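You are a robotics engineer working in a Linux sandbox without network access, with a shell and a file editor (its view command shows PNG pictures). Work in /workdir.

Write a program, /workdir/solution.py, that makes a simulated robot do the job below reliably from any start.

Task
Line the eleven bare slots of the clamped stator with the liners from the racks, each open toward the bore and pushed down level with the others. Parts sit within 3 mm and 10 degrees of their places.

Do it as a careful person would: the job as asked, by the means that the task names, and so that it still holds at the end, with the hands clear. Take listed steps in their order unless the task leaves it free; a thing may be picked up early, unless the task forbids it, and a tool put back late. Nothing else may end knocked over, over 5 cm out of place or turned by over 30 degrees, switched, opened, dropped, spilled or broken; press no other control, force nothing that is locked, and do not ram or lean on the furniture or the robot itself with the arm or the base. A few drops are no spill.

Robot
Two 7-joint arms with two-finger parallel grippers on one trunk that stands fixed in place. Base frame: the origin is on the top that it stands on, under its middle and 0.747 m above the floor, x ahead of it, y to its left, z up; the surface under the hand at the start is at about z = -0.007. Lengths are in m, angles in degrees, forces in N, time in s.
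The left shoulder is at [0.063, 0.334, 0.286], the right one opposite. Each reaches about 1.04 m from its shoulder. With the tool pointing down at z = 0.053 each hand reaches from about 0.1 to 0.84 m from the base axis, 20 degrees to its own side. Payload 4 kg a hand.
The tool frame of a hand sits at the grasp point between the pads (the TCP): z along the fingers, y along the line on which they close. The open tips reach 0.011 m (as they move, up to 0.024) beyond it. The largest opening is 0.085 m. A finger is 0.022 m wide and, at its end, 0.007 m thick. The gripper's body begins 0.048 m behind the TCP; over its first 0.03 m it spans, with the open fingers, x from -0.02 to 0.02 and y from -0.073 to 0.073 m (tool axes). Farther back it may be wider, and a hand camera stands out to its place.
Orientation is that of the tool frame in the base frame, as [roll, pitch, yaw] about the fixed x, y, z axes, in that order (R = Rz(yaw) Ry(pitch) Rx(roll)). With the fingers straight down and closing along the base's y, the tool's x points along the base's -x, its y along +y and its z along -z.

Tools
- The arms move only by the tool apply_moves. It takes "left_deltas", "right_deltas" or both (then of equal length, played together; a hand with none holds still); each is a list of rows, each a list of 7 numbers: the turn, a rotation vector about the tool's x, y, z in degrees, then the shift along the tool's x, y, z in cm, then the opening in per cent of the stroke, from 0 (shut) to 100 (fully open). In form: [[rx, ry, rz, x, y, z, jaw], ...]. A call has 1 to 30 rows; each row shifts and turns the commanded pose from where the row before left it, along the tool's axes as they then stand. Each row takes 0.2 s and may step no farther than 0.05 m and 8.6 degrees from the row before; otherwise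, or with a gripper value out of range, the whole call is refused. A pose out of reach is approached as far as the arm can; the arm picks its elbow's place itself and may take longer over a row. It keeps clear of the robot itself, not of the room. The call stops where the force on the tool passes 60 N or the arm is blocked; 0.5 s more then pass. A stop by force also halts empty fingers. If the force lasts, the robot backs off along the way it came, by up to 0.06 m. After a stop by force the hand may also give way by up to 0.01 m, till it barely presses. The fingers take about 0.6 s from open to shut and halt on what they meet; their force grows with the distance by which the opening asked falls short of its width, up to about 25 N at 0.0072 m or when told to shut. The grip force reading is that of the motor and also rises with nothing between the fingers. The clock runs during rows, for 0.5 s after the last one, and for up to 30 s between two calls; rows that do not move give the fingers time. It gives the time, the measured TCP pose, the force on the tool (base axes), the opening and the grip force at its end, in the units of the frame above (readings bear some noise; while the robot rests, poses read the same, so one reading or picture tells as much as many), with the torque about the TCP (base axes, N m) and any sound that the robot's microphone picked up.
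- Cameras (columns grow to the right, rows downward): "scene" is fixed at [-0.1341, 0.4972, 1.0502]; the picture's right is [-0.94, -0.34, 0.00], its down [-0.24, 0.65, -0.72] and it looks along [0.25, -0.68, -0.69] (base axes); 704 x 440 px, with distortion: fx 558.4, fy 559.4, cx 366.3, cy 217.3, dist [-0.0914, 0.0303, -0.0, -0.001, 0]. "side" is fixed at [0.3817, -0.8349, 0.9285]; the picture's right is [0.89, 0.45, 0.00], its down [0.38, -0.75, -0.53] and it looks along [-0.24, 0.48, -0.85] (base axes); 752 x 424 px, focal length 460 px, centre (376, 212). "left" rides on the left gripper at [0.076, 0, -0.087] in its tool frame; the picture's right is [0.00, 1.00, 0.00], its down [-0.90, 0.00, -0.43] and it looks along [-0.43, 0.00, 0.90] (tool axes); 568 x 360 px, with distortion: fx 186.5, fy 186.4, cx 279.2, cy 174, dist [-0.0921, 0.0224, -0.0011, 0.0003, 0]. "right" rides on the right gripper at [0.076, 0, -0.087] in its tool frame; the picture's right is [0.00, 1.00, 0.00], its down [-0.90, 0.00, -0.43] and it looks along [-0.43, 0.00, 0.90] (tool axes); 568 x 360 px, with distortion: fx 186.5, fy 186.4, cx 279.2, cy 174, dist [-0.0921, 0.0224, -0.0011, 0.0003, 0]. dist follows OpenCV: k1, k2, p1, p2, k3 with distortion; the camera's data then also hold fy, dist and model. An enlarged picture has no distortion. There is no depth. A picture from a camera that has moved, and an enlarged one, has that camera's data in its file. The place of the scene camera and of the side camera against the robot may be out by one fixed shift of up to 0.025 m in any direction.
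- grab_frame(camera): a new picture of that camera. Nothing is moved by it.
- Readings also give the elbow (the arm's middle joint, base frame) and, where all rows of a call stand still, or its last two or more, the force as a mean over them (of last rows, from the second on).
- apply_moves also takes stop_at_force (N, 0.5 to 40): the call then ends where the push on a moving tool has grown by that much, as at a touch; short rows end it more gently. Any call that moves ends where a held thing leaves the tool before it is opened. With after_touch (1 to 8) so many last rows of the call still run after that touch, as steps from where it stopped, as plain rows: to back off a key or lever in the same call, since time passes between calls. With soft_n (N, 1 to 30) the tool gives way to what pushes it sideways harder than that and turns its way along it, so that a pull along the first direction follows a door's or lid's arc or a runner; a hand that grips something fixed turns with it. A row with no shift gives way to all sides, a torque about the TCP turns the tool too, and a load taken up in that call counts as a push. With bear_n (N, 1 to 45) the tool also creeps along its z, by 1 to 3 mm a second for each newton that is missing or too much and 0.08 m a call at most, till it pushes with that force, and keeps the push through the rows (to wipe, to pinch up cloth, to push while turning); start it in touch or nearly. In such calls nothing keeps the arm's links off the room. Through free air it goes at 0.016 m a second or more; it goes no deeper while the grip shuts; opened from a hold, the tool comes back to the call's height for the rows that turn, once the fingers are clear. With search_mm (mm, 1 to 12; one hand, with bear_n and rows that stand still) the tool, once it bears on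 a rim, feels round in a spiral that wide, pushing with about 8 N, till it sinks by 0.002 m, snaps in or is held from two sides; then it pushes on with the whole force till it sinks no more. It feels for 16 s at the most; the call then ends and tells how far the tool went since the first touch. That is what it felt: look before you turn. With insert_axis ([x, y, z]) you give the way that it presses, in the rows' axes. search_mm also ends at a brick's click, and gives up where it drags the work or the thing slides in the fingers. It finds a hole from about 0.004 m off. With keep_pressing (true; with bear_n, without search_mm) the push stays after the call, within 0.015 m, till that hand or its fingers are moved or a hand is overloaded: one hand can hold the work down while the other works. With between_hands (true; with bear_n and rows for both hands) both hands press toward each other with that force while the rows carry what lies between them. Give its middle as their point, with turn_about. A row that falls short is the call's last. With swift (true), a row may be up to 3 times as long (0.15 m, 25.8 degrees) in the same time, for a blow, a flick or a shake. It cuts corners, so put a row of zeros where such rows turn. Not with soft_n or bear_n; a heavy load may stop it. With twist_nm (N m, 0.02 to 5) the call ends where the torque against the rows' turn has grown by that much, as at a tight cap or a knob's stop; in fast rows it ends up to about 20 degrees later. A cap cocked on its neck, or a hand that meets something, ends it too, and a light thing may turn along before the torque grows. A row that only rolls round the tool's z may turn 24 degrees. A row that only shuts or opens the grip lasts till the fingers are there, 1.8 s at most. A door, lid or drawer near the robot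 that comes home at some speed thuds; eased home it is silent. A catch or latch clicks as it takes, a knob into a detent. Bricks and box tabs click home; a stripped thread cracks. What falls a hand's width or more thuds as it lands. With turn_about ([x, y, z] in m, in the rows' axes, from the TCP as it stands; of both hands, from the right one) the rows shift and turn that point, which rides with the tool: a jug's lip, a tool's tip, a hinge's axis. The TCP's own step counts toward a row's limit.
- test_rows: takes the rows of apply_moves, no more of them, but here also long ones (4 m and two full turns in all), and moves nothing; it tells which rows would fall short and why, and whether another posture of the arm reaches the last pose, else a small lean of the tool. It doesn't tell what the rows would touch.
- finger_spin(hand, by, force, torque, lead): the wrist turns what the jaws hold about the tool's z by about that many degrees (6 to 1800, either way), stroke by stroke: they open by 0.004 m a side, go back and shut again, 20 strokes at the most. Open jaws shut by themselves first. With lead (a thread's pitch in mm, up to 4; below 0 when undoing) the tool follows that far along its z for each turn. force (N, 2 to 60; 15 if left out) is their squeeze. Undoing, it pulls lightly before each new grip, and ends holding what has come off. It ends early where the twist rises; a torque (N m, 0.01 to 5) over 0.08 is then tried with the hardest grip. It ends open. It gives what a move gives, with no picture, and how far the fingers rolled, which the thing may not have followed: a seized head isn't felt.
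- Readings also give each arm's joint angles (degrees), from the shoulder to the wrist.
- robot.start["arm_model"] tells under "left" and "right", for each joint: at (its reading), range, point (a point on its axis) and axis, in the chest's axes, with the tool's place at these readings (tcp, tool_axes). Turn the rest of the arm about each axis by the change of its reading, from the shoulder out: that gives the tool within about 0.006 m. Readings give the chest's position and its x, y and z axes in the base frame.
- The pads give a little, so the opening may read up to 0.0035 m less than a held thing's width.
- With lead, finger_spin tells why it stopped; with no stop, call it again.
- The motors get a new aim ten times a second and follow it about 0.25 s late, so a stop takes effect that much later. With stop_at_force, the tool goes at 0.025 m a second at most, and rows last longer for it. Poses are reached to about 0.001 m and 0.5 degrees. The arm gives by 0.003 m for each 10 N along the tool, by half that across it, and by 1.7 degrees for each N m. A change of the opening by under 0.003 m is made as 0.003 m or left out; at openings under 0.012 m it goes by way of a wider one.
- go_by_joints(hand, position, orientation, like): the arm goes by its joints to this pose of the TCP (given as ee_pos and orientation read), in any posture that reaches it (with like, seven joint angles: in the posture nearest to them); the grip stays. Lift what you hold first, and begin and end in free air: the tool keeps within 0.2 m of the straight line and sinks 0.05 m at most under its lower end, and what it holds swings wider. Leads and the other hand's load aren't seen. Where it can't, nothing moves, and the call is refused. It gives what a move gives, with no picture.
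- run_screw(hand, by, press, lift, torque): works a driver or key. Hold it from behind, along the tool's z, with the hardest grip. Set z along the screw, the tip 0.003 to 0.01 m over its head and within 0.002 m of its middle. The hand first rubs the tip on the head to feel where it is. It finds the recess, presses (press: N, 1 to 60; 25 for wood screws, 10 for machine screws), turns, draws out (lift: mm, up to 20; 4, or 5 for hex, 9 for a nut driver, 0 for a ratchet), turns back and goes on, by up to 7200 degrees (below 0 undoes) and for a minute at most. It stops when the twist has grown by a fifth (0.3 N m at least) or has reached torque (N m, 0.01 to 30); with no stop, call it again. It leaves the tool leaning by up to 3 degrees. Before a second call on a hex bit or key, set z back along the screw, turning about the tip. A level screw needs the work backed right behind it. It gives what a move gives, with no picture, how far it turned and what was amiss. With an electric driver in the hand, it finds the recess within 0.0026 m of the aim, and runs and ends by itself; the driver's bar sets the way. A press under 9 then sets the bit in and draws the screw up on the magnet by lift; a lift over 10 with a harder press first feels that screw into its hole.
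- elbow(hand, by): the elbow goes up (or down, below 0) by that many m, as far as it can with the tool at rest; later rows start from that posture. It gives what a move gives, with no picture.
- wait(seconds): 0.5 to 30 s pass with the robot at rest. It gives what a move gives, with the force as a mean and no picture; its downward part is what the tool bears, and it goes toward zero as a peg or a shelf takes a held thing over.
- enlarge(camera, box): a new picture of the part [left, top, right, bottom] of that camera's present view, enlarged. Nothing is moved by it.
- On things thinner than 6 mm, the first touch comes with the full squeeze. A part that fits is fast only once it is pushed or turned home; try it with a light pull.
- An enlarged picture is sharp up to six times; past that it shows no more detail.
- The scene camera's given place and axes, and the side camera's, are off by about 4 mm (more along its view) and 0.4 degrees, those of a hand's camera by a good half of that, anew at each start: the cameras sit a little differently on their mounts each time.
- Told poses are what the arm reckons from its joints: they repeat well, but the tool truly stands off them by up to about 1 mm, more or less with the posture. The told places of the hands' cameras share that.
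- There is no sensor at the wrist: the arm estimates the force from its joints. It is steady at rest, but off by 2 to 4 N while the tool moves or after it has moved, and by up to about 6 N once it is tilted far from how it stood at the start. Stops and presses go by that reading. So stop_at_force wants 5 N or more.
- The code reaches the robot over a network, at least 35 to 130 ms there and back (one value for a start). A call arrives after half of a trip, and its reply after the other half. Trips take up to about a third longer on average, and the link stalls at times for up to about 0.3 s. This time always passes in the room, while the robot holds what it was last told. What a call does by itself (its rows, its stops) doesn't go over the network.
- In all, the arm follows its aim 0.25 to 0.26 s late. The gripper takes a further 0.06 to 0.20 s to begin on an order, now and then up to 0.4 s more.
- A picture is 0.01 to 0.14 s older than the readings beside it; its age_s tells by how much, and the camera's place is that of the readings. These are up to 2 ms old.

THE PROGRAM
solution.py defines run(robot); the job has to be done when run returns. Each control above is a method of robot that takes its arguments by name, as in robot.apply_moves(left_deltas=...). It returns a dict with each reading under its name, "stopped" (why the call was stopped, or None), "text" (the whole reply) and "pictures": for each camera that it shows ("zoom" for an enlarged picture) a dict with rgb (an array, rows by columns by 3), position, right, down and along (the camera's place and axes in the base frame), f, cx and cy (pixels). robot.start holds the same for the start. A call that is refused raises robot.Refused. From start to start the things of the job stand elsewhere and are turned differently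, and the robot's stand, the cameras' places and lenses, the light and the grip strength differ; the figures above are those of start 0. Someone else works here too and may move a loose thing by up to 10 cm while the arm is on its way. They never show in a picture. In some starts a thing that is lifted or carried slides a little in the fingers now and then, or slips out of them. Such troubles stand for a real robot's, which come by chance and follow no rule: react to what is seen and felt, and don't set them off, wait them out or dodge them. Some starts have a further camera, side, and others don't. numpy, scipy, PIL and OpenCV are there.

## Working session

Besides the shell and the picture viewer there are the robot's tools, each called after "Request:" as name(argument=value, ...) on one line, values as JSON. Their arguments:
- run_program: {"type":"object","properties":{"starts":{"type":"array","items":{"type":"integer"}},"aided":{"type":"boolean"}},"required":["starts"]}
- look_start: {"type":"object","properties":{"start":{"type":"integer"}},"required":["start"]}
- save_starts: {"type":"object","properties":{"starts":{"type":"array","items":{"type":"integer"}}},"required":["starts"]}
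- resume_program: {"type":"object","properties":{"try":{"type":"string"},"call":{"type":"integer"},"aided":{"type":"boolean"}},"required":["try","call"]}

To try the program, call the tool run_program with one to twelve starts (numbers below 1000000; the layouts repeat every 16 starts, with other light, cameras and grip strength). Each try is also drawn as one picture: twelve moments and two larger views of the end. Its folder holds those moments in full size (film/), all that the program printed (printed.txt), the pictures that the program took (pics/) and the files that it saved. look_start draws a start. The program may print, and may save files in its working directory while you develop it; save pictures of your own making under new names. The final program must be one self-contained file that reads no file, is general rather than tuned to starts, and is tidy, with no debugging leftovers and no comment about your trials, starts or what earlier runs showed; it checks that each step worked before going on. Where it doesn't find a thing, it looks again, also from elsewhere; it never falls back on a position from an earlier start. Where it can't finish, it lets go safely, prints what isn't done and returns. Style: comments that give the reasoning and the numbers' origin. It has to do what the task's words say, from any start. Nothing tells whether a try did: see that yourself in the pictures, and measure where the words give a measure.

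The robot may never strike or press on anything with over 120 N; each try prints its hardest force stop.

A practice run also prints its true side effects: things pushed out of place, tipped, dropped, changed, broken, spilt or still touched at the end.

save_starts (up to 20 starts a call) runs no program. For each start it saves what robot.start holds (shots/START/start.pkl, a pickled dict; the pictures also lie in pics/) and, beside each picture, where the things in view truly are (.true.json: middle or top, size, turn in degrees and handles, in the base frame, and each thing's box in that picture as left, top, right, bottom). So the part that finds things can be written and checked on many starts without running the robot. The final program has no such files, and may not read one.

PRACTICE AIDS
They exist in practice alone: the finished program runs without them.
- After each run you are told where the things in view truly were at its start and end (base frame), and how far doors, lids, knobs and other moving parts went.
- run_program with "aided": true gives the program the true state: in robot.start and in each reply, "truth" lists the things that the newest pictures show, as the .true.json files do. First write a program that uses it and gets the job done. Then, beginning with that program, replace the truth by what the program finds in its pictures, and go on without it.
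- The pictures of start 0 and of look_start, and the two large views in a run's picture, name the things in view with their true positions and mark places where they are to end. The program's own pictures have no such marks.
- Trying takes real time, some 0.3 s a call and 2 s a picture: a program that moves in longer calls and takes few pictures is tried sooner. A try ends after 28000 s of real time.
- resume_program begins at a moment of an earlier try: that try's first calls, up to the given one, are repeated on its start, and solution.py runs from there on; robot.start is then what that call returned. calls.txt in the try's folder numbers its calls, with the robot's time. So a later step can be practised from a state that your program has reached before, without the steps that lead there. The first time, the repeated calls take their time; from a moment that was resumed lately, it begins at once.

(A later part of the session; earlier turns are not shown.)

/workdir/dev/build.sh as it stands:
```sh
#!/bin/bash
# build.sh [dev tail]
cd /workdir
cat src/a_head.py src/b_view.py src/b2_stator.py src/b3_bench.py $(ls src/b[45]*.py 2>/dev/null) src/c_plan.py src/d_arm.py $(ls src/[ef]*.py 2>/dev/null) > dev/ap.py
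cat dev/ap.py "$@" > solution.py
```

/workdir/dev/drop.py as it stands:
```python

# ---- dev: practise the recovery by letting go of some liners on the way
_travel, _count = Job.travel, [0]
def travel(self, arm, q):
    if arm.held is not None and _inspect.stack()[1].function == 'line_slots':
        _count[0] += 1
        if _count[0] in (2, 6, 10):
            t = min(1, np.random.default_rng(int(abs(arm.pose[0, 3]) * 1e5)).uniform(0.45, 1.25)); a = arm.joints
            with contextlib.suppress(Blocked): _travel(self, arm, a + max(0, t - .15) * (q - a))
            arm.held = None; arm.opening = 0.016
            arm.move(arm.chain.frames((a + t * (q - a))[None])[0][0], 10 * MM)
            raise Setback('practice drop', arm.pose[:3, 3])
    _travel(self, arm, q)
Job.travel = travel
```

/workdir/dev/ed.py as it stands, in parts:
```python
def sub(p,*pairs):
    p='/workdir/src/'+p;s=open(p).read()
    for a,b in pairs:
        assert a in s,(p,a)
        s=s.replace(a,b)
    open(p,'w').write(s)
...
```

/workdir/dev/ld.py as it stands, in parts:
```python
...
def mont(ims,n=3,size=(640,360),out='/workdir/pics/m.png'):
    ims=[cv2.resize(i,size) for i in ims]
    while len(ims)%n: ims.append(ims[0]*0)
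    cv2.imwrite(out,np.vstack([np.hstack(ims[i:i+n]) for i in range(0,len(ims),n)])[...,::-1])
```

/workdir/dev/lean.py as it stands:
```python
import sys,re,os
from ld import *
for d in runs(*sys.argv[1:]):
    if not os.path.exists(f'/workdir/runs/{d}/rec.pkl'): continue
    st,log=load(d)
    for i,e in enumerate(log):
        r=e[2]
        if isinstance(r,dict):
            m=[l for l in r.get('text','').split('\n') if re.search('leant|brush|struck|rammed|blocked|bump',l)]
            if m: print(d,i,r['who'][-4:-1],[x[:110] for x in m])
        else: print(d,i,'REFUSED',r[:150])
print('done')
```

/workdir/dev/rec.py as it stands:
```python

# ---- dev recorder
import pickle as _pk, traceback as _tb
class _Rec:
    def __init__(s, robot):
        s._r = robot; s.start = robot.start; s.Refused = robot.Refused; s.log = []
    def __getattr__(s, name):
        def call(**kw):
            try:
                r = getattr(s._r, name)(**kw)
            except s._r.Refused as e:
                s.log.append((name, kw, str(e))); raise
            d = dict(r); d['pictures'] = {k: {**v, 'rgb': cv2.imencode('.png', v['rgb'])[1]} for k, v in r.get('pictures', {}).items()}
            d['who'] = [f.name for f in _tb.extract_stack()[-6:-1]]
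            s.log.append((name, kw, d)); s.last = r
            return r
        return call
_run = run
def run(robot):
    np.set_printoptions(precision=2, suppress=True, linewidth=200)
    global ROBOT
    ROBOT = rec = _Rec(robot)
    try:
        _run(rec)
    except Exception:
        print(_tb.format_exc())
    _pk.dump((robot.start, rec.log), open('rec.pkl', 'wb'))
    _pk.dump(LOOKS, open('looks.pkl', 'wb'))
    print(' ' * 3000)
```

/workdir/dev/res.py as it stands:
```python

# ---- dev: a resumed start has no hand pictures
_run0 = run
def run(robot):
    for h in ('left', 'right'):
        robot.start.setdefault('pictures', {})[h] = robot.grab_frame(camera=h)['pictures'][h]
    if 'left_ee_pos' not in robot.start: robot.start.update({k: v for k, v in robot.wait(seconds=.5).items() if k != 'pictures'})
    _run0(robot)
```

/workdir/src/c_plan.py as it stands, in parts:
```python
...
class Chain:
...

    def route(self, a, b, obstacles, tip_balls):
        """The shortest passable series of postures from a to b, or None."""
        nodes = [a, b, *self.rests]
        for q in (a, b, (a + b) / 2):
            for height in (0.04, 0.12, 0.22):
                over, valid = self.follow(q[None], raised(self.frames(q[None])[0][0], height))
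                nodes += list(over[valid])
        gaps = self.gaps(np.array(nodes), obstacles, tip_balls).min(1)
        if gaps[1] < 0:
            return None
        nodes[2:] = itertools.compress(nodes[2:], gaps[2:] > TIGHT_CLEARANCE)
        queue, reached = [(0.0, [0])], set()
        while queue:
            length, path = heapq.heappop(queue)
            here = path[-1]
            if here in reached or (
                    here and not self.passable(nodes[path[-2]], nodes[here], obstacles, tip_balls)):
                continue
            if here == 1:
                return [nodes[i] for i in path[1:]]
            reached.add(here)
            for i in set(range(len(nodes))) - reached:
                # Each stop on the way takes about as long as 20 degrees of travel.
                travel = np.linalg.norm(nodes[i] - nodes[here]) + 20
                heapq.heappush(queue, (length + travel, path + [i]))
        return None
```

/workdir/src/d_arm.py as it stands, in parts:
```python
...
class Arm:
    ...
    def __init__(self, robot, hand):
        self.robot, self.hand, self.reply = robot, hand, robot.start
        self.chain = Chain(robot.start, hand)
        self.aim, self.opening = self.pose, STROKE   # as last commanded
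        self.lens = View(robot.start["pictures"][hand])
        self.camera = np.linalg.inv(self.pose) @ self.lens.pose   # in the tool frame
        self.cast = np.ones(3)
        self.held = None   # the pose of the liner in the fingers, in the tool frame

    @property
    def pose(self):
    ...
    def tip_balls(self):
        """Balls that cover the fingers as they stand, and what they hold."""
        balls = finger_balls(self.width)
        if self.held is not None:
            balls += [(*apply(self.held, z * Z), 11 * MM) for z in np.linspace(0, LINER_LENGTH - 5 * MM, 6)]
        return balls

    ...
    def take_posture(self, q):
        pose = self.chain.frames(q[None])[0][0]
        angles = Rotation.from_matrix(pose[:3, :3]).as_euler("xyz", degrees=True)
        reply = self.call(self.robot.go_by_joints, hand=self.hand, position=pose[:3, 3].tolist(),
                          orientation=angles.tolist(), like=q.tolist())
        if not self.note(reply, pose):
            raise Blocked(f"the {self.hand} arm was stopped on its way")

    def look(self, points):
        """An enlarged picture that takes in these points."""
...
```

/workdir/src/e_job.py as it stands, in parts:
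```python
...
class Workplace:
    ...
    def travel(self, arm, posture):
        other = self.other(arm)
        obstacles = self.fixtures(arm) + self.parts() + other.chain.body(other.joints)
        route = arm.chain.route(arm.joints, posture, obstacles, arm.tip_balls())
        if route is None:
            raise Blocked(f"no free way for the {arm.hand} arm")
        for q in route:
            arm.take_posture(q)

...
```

```bash
cd /workdir/dev; python - <<'E'
from ed import *
sub('c_plan.py',('''    def route(self, a, b, obstacles, tip_balls):
        """The shortest passable series of postures from a to b, or None."""
        nodes = [a, b, *self.rests]
''','''    def route(self, a, b, obstacles, tip_balls, trail):
        """The shortest passable series of postures from a to b, or None."""
        nodes = [a, b, *self.rests, *trail]
'''))
sub('d_arm.py',('''in the tool frame

    @property
    def pose''','''in the tool frame
        self.trail = []   # the postures last passed, which lead back out of a tight place

    @property
    def pose'''),
('''arm was stopped on its way")
''','''arm was stopped on its way")
        self.trail = self.trail[-9:] + [q]
'''))
sub('e_job.py',('obstacles, arm.tip_balls())\n        if route','obstacles, arm.tip_balls(), arm.trail)\n        if route'))
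E
./build.sh; python t94.py; time python mc.py 'range(64)' | tail -12 | cut -c1-200
```

```text
Counter({(7, 2, True): 32, (45, 1, True): 31, (45, 1, False): 1})
8 8 253 TOOK l [ 0. -0. 90.] 20 PUT 
38 6 281 TOOK l [  62.   -0. -169.] 15 PUT TOOK l [  62.   -0. -169.] 15 PUT TOOK l [ -0. -40.   0.] 15 PUT 
16 layouts; 64 runs 0 not done 2 with setbacks 337.2115488052368
real	5m38.167s
user	10m12.595s
sys	0m0.385s
```

```bash
cd /workdir; dev/build.sh dev/tr.py dev/res.py dev/rec.py; sed -n 117,121p runs/036_start700007/calls.txt
```

```text
117 232.4 s apply_moves
118 233.8 s apply_moves
119 236.8 s apply_moves
120 239.2 s go_by_joints
121 239.3 s enlarge
```

Request:
resume_program(try="036_start700007", call=119, aided=true)

```text
start 700007: the program ran to its end; ended at 1310 s after 520 calls; force stops 0; side effects: none; picture: runs/037_start700007/film.png
truly, at the start (base frame, m): short slot liner middle [0.515, 0.412, 0.04], turned -137.0 degrees; short slot liner middle [0.492, 0.39, 0.04], turned -137.0 degrees; short slot liner middle [0.468, 0.367, 0.04], turned -137.0 degrees; short slot liner middle [0.445, 0.345, 0.04], turned -137.0 degrees; short slot liner middle [0.422, 0.323, 0.04], turned -137.0 degrees; short slot liner middle [0.399, 0.301, 0.04], turned -137.0 degrees; short slot liner middle [0.193, -0.073, 0.04], turned -158.0 degrees; short slot liner middle [0.164, -0.085, 0.04], turned -158.0 degrees; short slot liner middle [0.134, -0.097, 0.04], turned -158.0 degrees; short slot liner middle [0.104, -0.108, 0.04], turned -158.0 degrees; short slot liner middle [0.075, -0.12, 0.04], turned -158.0 degrees; lining leaflet middle [0.495, 0.035, 0.127], turned -127.0 degrees; long liner rack middle [0.457, 0.356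, 0.009], turned -137.0 degrees; red fibre washer middle [0.688, 0.59, 0.012], turned -131.0 degrees; yellow capacitor middle [0.725, 0.557, 0.032], turned -131.0 degrees; black spacer middle [0.72, 0.628, 0.016], turned -131.0 degrees
truly, at the end (base frame, m): short slot liner middle [0.333, 0.156, 0.044], turned -69.0 degrees; short slot liner middle [0.336, 0.141, 0.044], turned -85.0 degrees; short slot liner middle [0.336, 0.126, 0.044], turned -100.0 degrees; short slot liner middle [0.331, 0.111, 0.044], turned -115.0 degrees; short slot liner middle [0.327, 0.169, 0.044], turned -54.0 degrees; short slot liner middle [0.323, 0.099, 0.044], turned -130.0 degrees; short slot liner middle [0.311, 0.089, 0.044], turned -146.0 degrees; short slot liner middle [0.298, 0.082, 0.044], turned -161.0 degrees; short slot liner middle [0.284, 0.079, 0.044], turned -177.0 degrees; short slot liner middle [0.268, 0.08, 0.044], turned 170.0 degrees; short slot liner middle [0.254, 0.085, 0.044], turned 154.0 degrees; lining leaflet middle [0.497, 0.033, 0.127], turned -127.0 degrees
```

```bash
cd /workdir; grep -E 'Setback|took|put |dragged|Not done|All slots' runs/037_start700007/printed.txt | cut -c1-120; dev/build.sh dev/tr.py dev/drop.py dev/rec.py
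```

```text
  took 145 right 0.0169 15.0 [-0.97 -0.    0.26]
  put 150 15.0 [-0.26 -0.2   0.01]
  took 211 right 0.0173 15.0 [-0.97 -0.    0.26]
  put 219 15.0 [-0.14  0.2   0.01]
  took 251 left 0.0169 45.0 [-0.71  0.    0.71]
  put 256 45.0 [-0.26  0.4   0.04]
All slots are lined.
```

Request:
run_program(starts=[710400,710406,710407,710415], aided=true)

```text
start 710400: the program ran to its end; ended at 1820 s after 869 calls; force stops 0; side effects: none; picture: runs/038_start710400/film.png
truly, at the start (base frame, m): short slot liner middle [0.25, -0.073, 0.042], turned -76.0 degrees; short slot liner middle [0.258, -0.104, 0.042], turned -76.0 degrees; short slot liner middle [0.265, -0.135, 0.042], turned -76.0 degrees; short slot liner middle [0.273, -0.166, 0.042], turned -76.0 degrees; short slot liner middle [0.28, -0.197, 0.042], turned -76.0 degrees; short slot liner middle [0.288, -0.228, 0.042], turned -76.0 degrees; short slot liner middle [0.223, -0.589, 0.042], turned -87.0 degrees; short slot liner middle [0.224, -0.621, 0.042], turned -87.0 degrees; short slot liner middle [0.226, -0.653, 0.042], turned -87.0 degrees; short slot liner middle [0.228, -0.685, 0.042], turned -87.0 degrees; short slot liner middle [0.23, -0.717, 0.042], turned -87.0 degrees; short liner rack middle [0.226, -0.653, 0.011], turned -87.0 degrees; yellow capacitor middle [0.351, 0.168, 0.034], turned -96.0 degrees; long brass nut middle [0.401, 0.163, 0.014], turned -96.0 degrees; long liner rack middle [0.269, -0.151, 0.011], turned -76.0 degrees; long brass nut middle [0.407, 0.212, 0.014], turned -96.0 degrees
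truly, at the end (base frame, m): short slot liner middle [0.239, -0.377, 0.046], turned -22.0 degrees; short slot liner middle [0.263, -0.395, 0.046], turned -52.0 degrees; short slot liner middle [0.271, -0.407, 0.046], turned -67.0 degrees; short slot liner middle [0.275, -0.437, 0.046], turned -95.0 degrees; short slot liner middle [0.275, -0.422, 0.046], turned -83.0 degrees; short slot liner middle [0.252, -0.384, 0.046], turned 143.0 degrees; short slot liner middle [0.271, -0.451, 0.046], turned -114.0 degrees; short slot liner middle [0.227, -0.488, 0.046], turned -171.0 degrees; short slot liner middle [0.264, -0.465, 0.046], turned -126.0 degrees; short slot liner middle [0.254, -0.476, 0.046], turned -141.0 degrees; short slot liner middle [0.241, -0.483, 0.046], turned -157.0 degrees

start 710406: the program ran to its end; ended at 1267 s after 642 calls; force stops 0; side effects: none; picture: runs/038_start710406/film.png
truly, at the start (base frame, m): short slot liner middle [0.231, 0.446, 0.036], turned -87.0 degrees; short slot liner middle [0.232, 0.414, 0.036], turned -87.0 degrees; short slot liner middle [0.234, 0.382, 0.036], turned -87.0 degrees; short slot liner middle [0.235, 0.35, 0.036], turned -87.0 degrees; short slot liner middle [0.237, 0.318, 0.036], turned -87.0 degrees; short slot liner middle [0.238, 0.287, 0.036], turned -87.0 degrees; short slot liner middle [0.28, -0.09, 0.036], turned -112.0 degrees; short slot liner middle [0.268, -0.119, 0.036], turned -112.0 degrees; short slot liner middle [0.256, -0.149, 0.036], turned -112.0 degrees; short slot liner middle [0.244, -0.179, 0.036], turned -112.0 degrees; short slot liner middle [0.231, -0.208, 0.036], turned -112.0 degrees; lining leaflet middle [0.463, 0.18, 0.123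], turned -78.0 degrees; long liner rack middle [0.234, 0.366, 0.005], turned -87.0 degrees; long brass nut middle [0.326, 0.742, 0.008], turned -90.0 degrees; yellow capacitor middle [0.276, 0.742, 0.028], turned -90.0 degrees; short liner rack middle [0.256, -0.149, 0.005], turned -112.0 degrees
truly, at the end (base frame, m): short slot liner middle [0.263, 0.147, 0.04], turned -75.0 degrees; short slot liner middle [0.258, 0.161, 0.04], turned -60.0 degrees; short slot liner middle [0.248, 0.173, 0.04], turned -46.0 degrees; short slot liner middle [0.264, 0.132, 0.04], turned -90.0 degrees; short slot liner middle [0.223, 0.188, 0.04], turned -15.0 degrees; short slot liner middle [0.236, 0.182, 0.04], turned -29.0 degrees; short slot liner middle [0.263, 0.117, 0.04], turned -106.0 degrees; short slot liner middle [0.257, 0.104, 0.04], turned -121.0 degrees; short slot liner middle [0.248, 0.091, 0.04], turned -136.0 degrees; short slot liner middle [0.236, 0.082, 0.04], turned -151.0 degrees; short slot liner middle [0.222, 0.077, 0.04], turned 14.0 degrees

start 710407: the program ran to its end; ended at 1123 s after 571 calls; force stops 0; side effects: none; picture: runs/038_start710407/film.png
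truly, at the start (base frame, m): short slot liner middle [0.515, 0.411, 0.04], turned -137.0 degrees; short slot liner middle [0.492, 0.389, 0.04], turned -137.0 degrees; short slot liner middle [0.468, 0.367, 0.04], turned -137.0 degrees; short slot liner middle [0.445, 0.345, 0.04], turned -137.0 degrees; short slot liner middle [0.422, 0.323, 0.04], turned -137.0 degrees; short slot liner middle [0.399, 0.301, 0.04], turned -137.0 degrees; short slot liner middle [0.193, -0.073, 0.04], turned -158.0 degrees; short slot liner middle [0.164, -0.085, 0.04], turned -158.0 degrees; short slot liner middle [0.134, -0.097, 0.04], turned -158.0 degrees; short slot liner middle [0.104, -0.108, 0.04], turned -158.0 degrees; short slot liner middle [0.075, -0.12, 0.04], turned -158.0 degrees; lining leaflet middle [0.495, 0.035, 0.127], turned -127.0 degrees; red fibre washer middle [0.688, 0.59, 0.012], turned -131.0 degrees; yellow capacitor middle [0.726, 0.557, 0.032], turned -131.0 degrees; black spacer middle [0.72, 0.628, 0.016], turned -131.0 degrees; long liner rack middle [0.457, 0.356, 0.009], turned -137.0 degrees
truly, at the end (base frame, m): short slot liner middle [0.333, 0.155, 0.044], turned -70.0 degrees; short slot liner middle [0.337, 0.141, 0.044], turned -85.0 degrees; short slot liner middle [0.335, 0.126, 0.044], turned -101.0 degrees; short slot liner middle [0.331, 0.111, 0.044], turned -115.0 degrees; short slot liner middle [0.298, 0.082, 0.044], turned 18.0 degrees; short slot liner middle [0.323, 0.1, 0.044], turned -131.0 degrees; short slot liner middle [0.311, 0.089, 0.044], turned -145.0 degrees; short slot liner middle [0.254, 0.084, 0.044], turned 154.0 degrees; short slot liner middle [0.284, 0.079, 0.044], turned -176.0 degrees; short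 slot liner middle [0.268, 0.08, 0.044], turned 170.0 degrees; short slot liner middle [0.327, 0.169, 0.044], turned 124.0 degrees; lining leaflet middle [0.495, 0.035, 0.127], turned -127.0 degrees

start 710415: the program ran to its end; ended at 1208 s after 609 calls; force stops 0; side effects: none; picture: runs/038_start710415/film.png
truly, at the start (base frame, m): short slot liner middle [0.258, 0.184, 0.042], turned -119.0 degrees; short slot liner middle [0.242, 0.156, 0.042], turned -119.0 degrees; short slot liner middle [0.227, 0.128, 0.042], turned -119.0 degrees; short slot liner middle [0.211, 0.1, 0.042], turned -119.0 degrees; short slot liner middle [0.195, 0.072, 0.042], turned -119.0 degrees; short slot liner middle [0.179, 0.044, 0.042], turned -119.0 degrees; short slot liner middle [0.386, -0.315, 0.042], turned -103.0 degrees; short slot liner middle [0.378, -0.346, 0.042], turned -103.0 degrees; short slot liner middle [0.371, -0.377, 0.042], turned -103.0 degrees; short slot liner middle [0.363, -0.409, 0.042], turned -103.0 degrees; short slot liner middle [0.356, -0.44, 0.042], turned -103.0 degrees; short liner rack middle [0.371, -0.377, 0.011], turned -103.0 degrees; lining leaflet middle [0.54, -0.12, 0.129], turned -85.0 degrees
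truly, at the end (base frame, m): short slot liner middle [0.317, -0.107, 0.046], turned -27.0 degrees; short slot liner middle [0.303, -0.102, 0.046], turned -13.0 degrees; short slot liner middle [0.309, -0.213, 0.046], turned -162.0 degrees; short slot liner middle [0.346, -0.14, 0.046], turned -71.0 degrees; short slot liner middle [0.339, -0.127, 0.046], turned -56.0 degrees; short slot liner middle [0.349, -0.156, 0.046], turned -87.0 degrees; short slot liner middle [0.347, -0.17, 0.046], turned -101.0 degrees; short slot liner middle [0.329, -0.116, 0.046], turned 139.0 degrees; short slot liner middle [0.342, -0.184, 0.046], turned -117.0 degrees; short slot liner middle [0.334, -0.197, 0.046], turned -133.0 degrees; short slot liner middle [0.322, -0.206, 0.046], turned -147.0 degrees; yellow capacitor middle [0.325, 0.454, 0.034], turned -87.0 degrees; long brass nut middle [0.372, 0.507, 0.014], turned -87.0 degrees; white spinner nut middle [0.322, 0.504, 0.018], turned -87.0 degrees; long brass nut middle [0.375, 0.457, 0.014], turned -87.0 degrees; black spacer middle [0.272, 0.502, 0.018], turned -87.0 degrees
```

```bash
cd /workdir; dev/build.sh; cat runs/038_*/printed.txt | grep -E 'Setback|Not done|All slots' | sort | uniq -c; (cd dev; python lean.py 038 | grep -v REFUSED | cut -c1-170 | head -8); awk 'length>120' solution.py | wc -l; grep -n -i -E 'truth|trial|debug|open\(|pickle|earlier run|practice|imwrite|start [0-9]' solution.py; grep -n 'print(' solution.py | cut -c1-120; python - <<'E'
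import ast,re
s=open('/workdir/solution.py').read();t=ast.parse(s)
names=set()
for n in ast.walk(t):
    if isinstance(n,(ast.FunctionDef,ast.ClassDef)): names.add(n.name)
    if isinstance(n,ast.Name) and n.id.isupper(): names.add(n.id)
    if isinstance(n,ast.alias): names.add(n.asname or n.name)
print('used once:',[n for n in names if len(re.findall(r'\b'+n+r'\b',s))<2], s.count('\n'),'lines')
E
```

```text
      4 All slots are lined.
      1 Setback: a call for the right arm was refused: it found no way there; nothing moved.
      2 Setback: a liner slipped out of the fingers.
     12 Setback: practice drop.
      1 Setback: the fingers missed a liner.
done
0
588:        trials = poses[best, None] @ motions(steps.reshape(-1, 6)).reshape(count, -1, 4, 4)
589:        results = score(trials.reshape(-1, 4, 4)).reshape(count, -1)
590:        poses, scores = trials[np.arange(count), results.argmax(1)], results.max(1)
1466:            print(f"Setback: {setback}.")
1508:        print(f"Not done: no liner sits level in the slots {job.unfinished()}, counted from the middle bare one.")
1510:        print("All slots are lined.")
used once: [] 1510 lines
```

```bash
cd /workdir; sed -i 's/\btrials\b/variants/g' src/b5_stray.py; dev/build.sh; cp solution.py dev/cand_039.py; grep -h -B1 -E 'slipped out' runs/038_*/printed.txt | grep '!!' | cut -c1-170; python -c "import runpy; print('run' in runpy.run_path('solution.py'))"
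```

```text
   !! 115 246.6 move<lift<take_up<g stopped in row 3 (right hand): the held thing left the tool; the [0.3, -1.1, -1.0] 0.0701 [  -0.1    0.5 -113.4] 
   !! 574 1208.8 move<lift<take_up<g stopped in row 3 (right hand): the held thing left the tool; the [-0.4, -1.5, -1.5] 0.0137 [  -5.3    0.2 -117.5] 
True
```

Request:
run_program(starts=[320000,331201,342402,353603,364804,376005,387206,398407])

```text
start 320000: the program ran to its end; ended at 507 s after 304 calls; force stops 0; side effects: none; picture: runs/039_start320000/film.png
truly, at the start (base frame, m): short slot liner middle [0.25, -0.073, 0.043], turned -76.0 degrees; short slot liner middle [0.258, -0.104, 0.043], turned -76.0 degrees; short slot liner middle [0.265, -0.135, 0.043], turned -76.0 degrees; short slot liner middle [0.273, -0.166, 0.043], turned -76.0 degrees; short slot liner middle [0.28, -0.197, 0.043], turned -76.0 degrees; short slot liner middle [0.288, -0.228, 0.043], turned -76.0 degrees; short slot liner middle [0.223, -0.589, 0.043], turned -87.0 degrees; short slot liner middle [0.224, -0.621, 0.043], turned -87.0 degrees; short slot liner middle [0.226, -0.653, 0.043], turned -87.0 degrees; short slot liner middle [0.228, -0.685, 0.043], turned -87.0 degrees; short slot liner middle [0.23, -0.717, 0.043], turned -87.0 degrees; short liner rack middle [0.226, -0.653, 0.012], turned -87.0 degrees; long liner rack middle [0.269, -0.151, 0.012], turned -76.0 degrees; yellow capacitor middle [0.351, 0.168, 0.035], turned -96.0 degrees; long brass nut middle [0.401, 0.163, 0.015], turned -96.0 degrees; lining leaflet middle [0.483, -0.384, 0.13], turned -96.0 degrees
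truly, at the end (base frame, m): short slot liner middle [0.239, -0.377, 0.047], turned -19.0 degrees; short slot liner middle [0.252, -0.384, 0.047], turned -37.0 degrees; short slot liner middle [0.263, -0.394, 0.047], turned -52.0 degrees; short slot liner middle [0.275, -0.437, 0.047], turned -96.0 degrees; short slot liner middle [0.27, -0.407, 0.047], turned -66.0 degrees; short slot liner middle [0.275, -0.422, 0.047], turned -82.0 degrees; short slot liner middle [0.272, -0.452, 0.047], turned -113.0 degrees; short slot liner middle [0.264, -0.465, 0.047], turned -126.0 degrees; short slot liner middle [0.254, -0.476, 0.047], turned -140.0 degrees; short slot liner middle [0.227, -0.488, 0.047], turned -172.0 degrees; short slot liner middle [0.241, -0.483, 0.047], turned -156.0 degrees
All slots are lined.

start 331201: the program ran to its end; ended at 505 s after 302 calls; force stops 0; side effects: none; picture: runs/039_start331201/film.png
truly, at the start (base frame, m): short slot liner middle [0.218, 0.177, 0.038], turned -77.0 degrees; short slot liner middle [0.226, 0.146, 0.038], turned -77.0 degrees; short slot liner middle [0.233, 0.115, 0.038], turned -77.0 degrees; short slot liner middle [0.241, 0.083, 0.038], turned -77.0 degrees; short slot liner middle [0.248, 0.052, 0.038], turned -77.0 degrees; short slot liner middle [0.255, 0.021, 0.038], turned -77.0 degrees; short slot liner middle [0.28, -0.374, 0.038], turned -104.0 degrees; short slot liner middle [0.272, -0.405, 0.038], turned -104.0 degrees; short slot liner middle [0.264, -0.436, 0.038], turned -104.0 degrees; short slot liner middle [0.256, -0.467, 0.038], turned -104.0 degrees; short slot liner middle [0.248, -0.498, 0.038], turned -104.0 degrees; lining leaflet middle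 [0.508, -0.119, 0.125], turned -82.0 degrees; short liner rack middle [0.264, -0.436, 0.007], turned -104.0 degrees
truly, at the end (base frame, m): short slot liner middle [0.259, -0.088, 0.042], turned -21.0 degrees; short slot liner middle [0.272, -0.094, 0.042], turned -39.0 degrees; short slot liner middle [0.283, -0.105, 0.042], turned -52.0 degrees; short slot liner middle [0.291, -0.117, 0.042], turned -66.0 degrees; short slot liner middle [0.295, -0.132, 0.042], turned -80.0 degrees; short slot liner middle [0.247, -0.198, 0.042], turned -171.0 degrees; short slot liner middle [0.296, -0.147, 0.042], turned -96.0 degrees; short slot liner middle [0.292, -0.162, 0.042], turned -111.0 degrees; short slot liner middle [0.284, -0.175, 0.042], turned -127.0 degrees; short slot liner middle [0.274, -0.185, 0.042], turned -141.0 degrees; short slot liner middle [0.261, -0.193, 0.042], turned -153.0 degrees; yellow capacitor middle [0.368, 0.459, 0.03], turned -96.0 degrees
All slots are lined.

start 342402: the program ran to its end; ended at 549 s after 330 calls; force stops 0; side effects: none; picture: runs/039_start342402/film.png
truly, at the start (base frame, m): short slot liner middle [0.234, 0.197, 0.039], turned -100.0 degrees; short slot liner middle [0.229, 0.166, 0.039], turned -100.0 degrees; short slot liner middle [0.223, 0.134, 0.039], turned -100.0 degrees; short slot liner middle [0.218, 0.103, 0.039], turned -100.0 degrees; short slot liner middle [0.212, 0.071, 0.039], turned -100.0 degrees; short slot liner middle [0.207, 0.04, 0.039], turned -100.0 degrees; short slot liner middle [0.231, -0.384, 0.039], turned -88.0 degrees; short slot liner middle [0.232, -0.416, 0.039], turned -88.0 degrees; short slot liner middle [0.234, -0.448, 0.039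], turned -88.0 degrees; short slot liner middle [0.235, -0.48, 0.039], turned -88.0 degrees; short slot liner middle [0.236, -0.512, 0.039], turned -88.0 degrees; lining leaflet middle [0.515, -0.244, 0.125], turned -88.0 degrees; short liner rack middle [0.234, -0.448, 0.008], turned -88.0 degrees
truly, at the end (base frame, m): short slot liner middle [0.274, -0.091, 0.043], turned -16.0 degrees; short slot liner middle [0.289, -0.097, 0.043], turned -31.0 degrees; short slot liner middle [0.3, -0.107, 0.043], turned -46.0 degrees; short slot liner middle [0.309, -0.118, 0.043], turned -62.0 degrees; short slot liner middle [0.314, -0.133, 0.043], turned -76.0 degrees; short slot liner middle [0.316, -0.148, 0.043], turned -91.0 degrees; short slot liner middle [0.314, -0.162, 0.043], turned -106.0 degrees; short slot liner middle [0.308, -0.176, 0.043], turned -121.0 degrees; short slot liner middle [0.298, -0.188, 0.043], turned -136.0 degrees; short slot liner middle [0.286, -0.196, 0.043], turned -151.0 degrees; short slot liner middle [0.272, -0.202, 0.043], turned -166.0 degrees
Setback: a liner slipped out of the fingers.
All slots are lined.

start 353603: the program ran to its end; ended at 927 s after 511 calls; force stops 0; side effects: none; picture: runs/039_start353603/film.png
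truly, at the start (base frame, m): short slot liner middle [0.241, -0.018, 0.045], turned -55.0 degrees; short slot liner middle [0.259, -0.044, 0.045], turned -55.0 degrees; short slot liner middle [0.278, -0.071, 0.045], turned -55.0 degrees; short slot liner middle [0.296, -0.097, 0.045], turned -55.0 degrees; short slot liner middle [0.315, -0.123, 0.045], turned -55.0 degrees; short slot liner middle [0.333, -0.149, 0.045], turned -55.0 degrees; short slot liner middle [0.29, -0.546, 0.045], turned -65.0 degrees; short slot liner middle [0.303, -0.575, 0.045], turned -65.0 degrees; short slot liner middle [0.317, -0.604, 0.045], turned -65.0 degrees; short slot liner middle [0.33, -0.633, 0.045], turned -65.0 degrees; short slot liner middle [0.344, -0.662, 0.045], turned -65.0 degrees; short liner rack middle [0.317, -0.604, 0.014], turned -65.0 degrees; lining leaflet middle [0.529, -0.285, 0.131], turned -93.0 degrees; long liner rack middle [0.287, -0.084, 0.014], turned -55.0 degrees
truly, at the end (base frame, m): short slot liner middle [0.301, -0.299, 0.049], turned -15.0 degrees; short slot liner middle [0.314, -0.304, 0.049], turned -30.0 degrees; short slot liner middle [0.326, -0.314, 0.049], turned -45.0 degrees; short slot liner middle [0.335, -0.326, 0.049], turned -60.0 degrees; short slot liner middle [0.341, -0.34, 0.049], turned -75.0 degrees; short slot liner middle [0.343, -0.354, 0.049], turned -90.0 degrees; short slot liner middle [0.341, -0.37, 0.049], turned -105.0 degrees; short slot liner middle [0.335, -0.384, 0.049], turned -119.0 degrees; short slot liner middle [0.3, -0.41, 0.049], turned 15.0 degrees; short slot liner middle [0.325, -0.395, 0.049], turned 44.0 degrees; short slot liner middle [0.314, -0.405, 0.049], turned -150.0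 degrees; lining leaflet middle [0.529, -0.285, 0.131], turned -93.0 degrees
Setback: a liner slipped out of the fingers.
Setback: a liner slipped out of the fingers.
Setback: a liner slipped out of the fingers.
All slots are lined.

start 364804: the program ran to its end; ended at 513 s after 306 calls; force stops 0; side effects: none; picture: runs/039_start364804/film.png
truly, at the start (base frame, m): short slot liner middle [0.265, 0.315, 0.038], turned -97.0 degrees; short slot liner middle [0.261, 0.283, 0.038], turned -97.0 degrees; short slot liner middle [0.257, 0.251, 0.038], turned -97.0 degrees; short slot liner middle [0.253, 0.22, 0.038], turned -97.0 degrees; short slot liner middle [0.249, 0.188, 0.038], turned -97.0 degrees; short slot liner middle [0.244, 0.156, 0.038], turned -97.0 degrees; short slot liner middle [0.251, -0.264, 0.038], turned -120.0 degrees; short slot liner middle [0.235, -0.292, 0.038], turned -120.0 degrees; short slot liner middle [0.219, -0.319, 0.038], turned -120.0 degrees; short slot liner middle [0.203, -0.347, 0.038], turned -120.0 degrees; short slot liner middle [0.187, -0.374, 0.038], turned -120.0 degrees; lining leaflet middle [0.477, -0.215, 0.125], turned -96.0 degrees; short liner rack middle [0.219, -0.319, 0.007], turned -120.0 degrees; long liner rack middle [0.255, 0.235, 0.007], turned -97.0 degrees
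truly, at the end (base frame, m): short slot liner middle [0.237, -0.008, 0.042], turned -21.0 degrees; short slot liner middle [0.25, -0.015, 0.042], turned -37.0 degrees; short slot liner middle [0.26, -0.026, 0.042], turned -48.0 degrees; short slot liner middle [0.269, -0.039, 0.042], turned -67.0 degrees; short slot liner middle [0.273, -0.053, 0.042], turned -83.0 degrees; short slot liner middle [0.272, -0.068, 0.042], turned -99.0 degrees; short slot liner middle [0.269, -0.083, 0.042], turned -111.0 degrees; short slot liner middle [0.251, -0.107, 0.042], turned -142.0 degrees; short slot liner middle [0.238, -0.115, 0.042], turned -156.0 degrees; short slot liner middle [0.224, -0.119, 0.042], turned -171.0 degrees; short slot liner middle [0.261, -0.096, 0.042], turned -127.0 degrees; lining leaflet middle [0.477, -0.215, 0.125], turned -96.0 degrees; short liner rack middle [0.219, -0.319, 0.007], turned -120.0 degrees
All slots are lined.

start 376005: the program ran to its end; ended at 1002 s after 524 calls; force stops 0; side effects: none; picture: runs/039_start376005/film.png
truly, at the start (base frame, m): short slot liner middle [0.226, 0.053, 0.044], turned -60.0 degrees; short slot liner middle [0.242, 0.026, 0.044], turned -60.0 degrees; short slot liner middle [0.258, -0.002, 0.044], turned -60.0 degrees; short slot liner middle [0.274, -0.029, 0.044], turned -60.0 degrees; short slot liner middle [0.291, -0.057, 0.044], turned -60.0 degrees; short slot liner middle [0.307, -0.085, 0.044], turned -60.0 degrees; short slot liner middle [0.22, -0.538, 0.044], turned -69.0 degrees; short slot liner middle [0.232, -0.567, 0.044], turned -69.0 degrees; short slot liner middle [0.243, -0.597, 0.044], turned -69.0 degrees; short slot liner middle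 [0.254, -0.627, 0.044], turned -69.0 degrees; short slot liner middle [0.266, -0.657, 0.044], turned -69.0 degrees; lining leaflet middle [0.539, -0.149, 0.131], turned -73.0 degrees; short liner rack middle [0.243, -0.597, 0.013], turned -69.0 degrees; long liner rack middle [0.266, -0.016, 0.013], turned -60.0 degrees
truly, at the end (base frame, m): short slot liner middle [0.292, -0.24, 0.048], turned -9.0 degrees; short slot liner middle [0.307, -0.244, 0.048], turned -23.0 degrees; short slot liner middle [0.32, -0.251, 0.048], turned -41.0 degrees; short slot liner middle [0.33, -0.262, 0.048], turned -53.0 degrees; short slot liner middle [0.338, -0.276, 0.048], turned -70.0 degrees; short slot liner middle [0.34, -0.291, 0.048], turned -84.0 degrees; short slot liner middle [0.304, -0.35, 0.048], turned 20.0 degrees; short slot liner middle [0.336, -0.32, 0.048], turned -112.0 degrees; short slot liner middle [0.328, -0.333, 0.048], turned -129.0 degrees; short slot liner middle [0.317, -0.343, 0.048], turned -145.0 degrees; short slot liner middle [0.341, -0.305, 0.048], turned 81.0 degrees; long liner rack middle [0.266, -0.016, 0.013], turned -60.0 degrees; red fibre washer middle [0.238, 0.312, 0.016], turned -84.0 degrees; yellow capacitor middle [0.287, 0.317, 0.036], turned -84.0 degrees; black spacer middle [0.233, 0.362, 0.02], turned -84.0 degrees; long brass nut middle [0.337, 0.322, 0.016], turned -84.0 degrees
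Setback: a liner slipped out of the fingers.
Setback: a liner slipped out of the fingers.
Setback: a liner slipped out of the fingers.
Setback: a liner slipped out of the fingers.
All slots are lined.

start 387206: the program ran to its end; ended at 477 s after 297 calls; force stops 0; side effects: none; picture: runs/039_start387206/film.png
truly, at the start (base frame, m): short slot liner middle [0.231, 0.446, 0.037], turned -87.0 degrees; short slot liner middle [0.232, 0.414, 0.037], turned -87.0 degrees; short slot liner middle [0.234, 0.382, 0.037], turned -87.0 degrees; short slot liner middle [0.235, 0.35, 0.037], turned -87.0 degrees; short slot liner middle [0.237, 0.318, 0.037], turned -87.0 degrees; short slot liner middle [0.238, 0.287, 0.037], turned -87.0 degrees; short slot liner middle [0.28, -0.09, 0.037], turned -112.0 degrees; short slot liner middle [0.268, -0.119, 0.037], turned -112.0 degrees; short slot liner middle [0.256, -0.149, 0.037], turned -112.0 degrees; short slot liner middle [0.244, -0.179, 0.037], turned -112.0 degrees; short slot liner middle [0.231, -0.208, 0.037], turned -112.0 degrees; lining leaflet middle [0.463, 0.18, 0.124], turned -78.0 degrees; short liner rack middle [0.256, -0.149, 0.006], turned -112.0 degrees; long liner rack middle [0.234, 0.366, 0.006], turned -87.0 degrees
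truly, at the end (base frame, m): short slot liner middle [0.257, 0.161, 0.041], turned -60.0 degrees; short slot liner middle [0.263, 0.147, 0.041], turned -75.0 degrees; short slot liner middle [0.265, 0.132, 0.041], turned -91.0 degrees; short slot liner middle [0.248, 0.173, 0.041], turned -45.0 degrees; short slot liner middle [0.223, 0.188, 0.041], turned -15.0 degrees; short slot liner middle [0.236, 0.182, 0.041], turned -29.0 degrees; short slot liner middle [0.262, 0.117, 0.041], turned -103.0 degrees; short slot liner middle [0.257, 0.103, 0.041], turned -122.0 degrees; short slot liner middle [0.248, 0.091, 0.041], turned -136.0 degrees; short slot liner middle [0.236, 0.082, 0.041], turned -149.0 degrees; short slot liner middle [0.222, 0.077, 0.041], turned -163.0 degrees; lining leaflet middle [0.463, 0.18, 0.124], turned -78.0 degrees
All slots are lined.

start 398407: the program ran to its end; ended at 484 s after 298 calls; force stops 0; side effects: none; picture: runs/039_start398407/film.png
truly, at the start (base frame, m): short slot liner middle [0.515, 0.411, 0.04], turned -137.0 degrees; short slot liner middle [0.492, 0.389, 0.04], turned -137.0 degrees; short slot liner middle [0.468, 0.367, 0.04], turned -137.0 degrees; short slot liner middle [0.445, 0.345, 0.04], turned -137.0 degrees; short slot liner middle [0.422, 0.323, 0.04], turned -137.0 degrees; short slot liner middle [0.399, 0.301, 0.04], turned -137.0 degrees; short slot liner middle [0.193, -0.073, 0.04], turned -158.0 degrees; short slot liner middle [0.164, -0.085, 0.04], turned -158.0 degrees; short slot liner middle [0.134, -0.097, 0.04], turned -158.0 degrees; short slot liner middle [0.104, -0.108, 0.04], turned -158.0 degrees; short slot liner middle [0.075, -0.12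, 0.04], turned -158.0 degrees; lining leaflet middle [0.495, 0.035, 0.126], turned -127.0 degrees; long liner rack middle [0.457, 0.356, 0.009], turned -137.0 degrees; red fibre washer middle [0.688, 0.59, 0.012], turned -131.0 degrees; yellow capacitor middle [0.726, 0.557, 0.032], turned -131.0 degrees; black spacer middle [0.72, 0.628, 0.016], turned -131.0 degrees
truly, at the end (base frame, m): short slot liner middle [0.326, 0.169, 0.044], turned -55.0 degrees; short slot liner middle [0.333, 0.155, 0.044], turned -71.0 degrees; short slot liner middle [0.337, 0.141, 0.044], turned -87.0 degrees; short slot liner middle [0.335, 0.126, 0.044], turned -100.0 degrees; short slot liner middle [0.331, 0.112, 0.044], turned -115.0 degrees; short slot liner middle [0.323, 0.099, 0.044], turned -130.0 degrees; short slot liner middle [0.312, 0.089, 0.044], turned -145.0 degrees; short slot liner middle [0.298, 0.082, 0.044], turned -160.0 degrees; short slot liner middle [0.283, 0.079, 0.044], turned -174.0 degrees; short slot liner middle [0.268, 0.08, 0.044], turned 170.0 degrees; short slot liner middle [0.254, 0.084, 0.044], turned 155.0 degrees; lining leaflet middle [0.495, 0.035, 0.126], turned -127.0 degrees
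All slots are lined.
```

```bash
cd /workdir/dev; cp cand_039.py good_039.py; python - <<'E'
from ld import *
mont([cv2.imread(sorted(glob.glob(f'/workdir/runs/039_start{s}/pics/*zoom.png'))[-1])[:,90:480,::-1].copy() for s in (342402,353603,376005)],3,(560,512))
E
```

```text
(no output)
```

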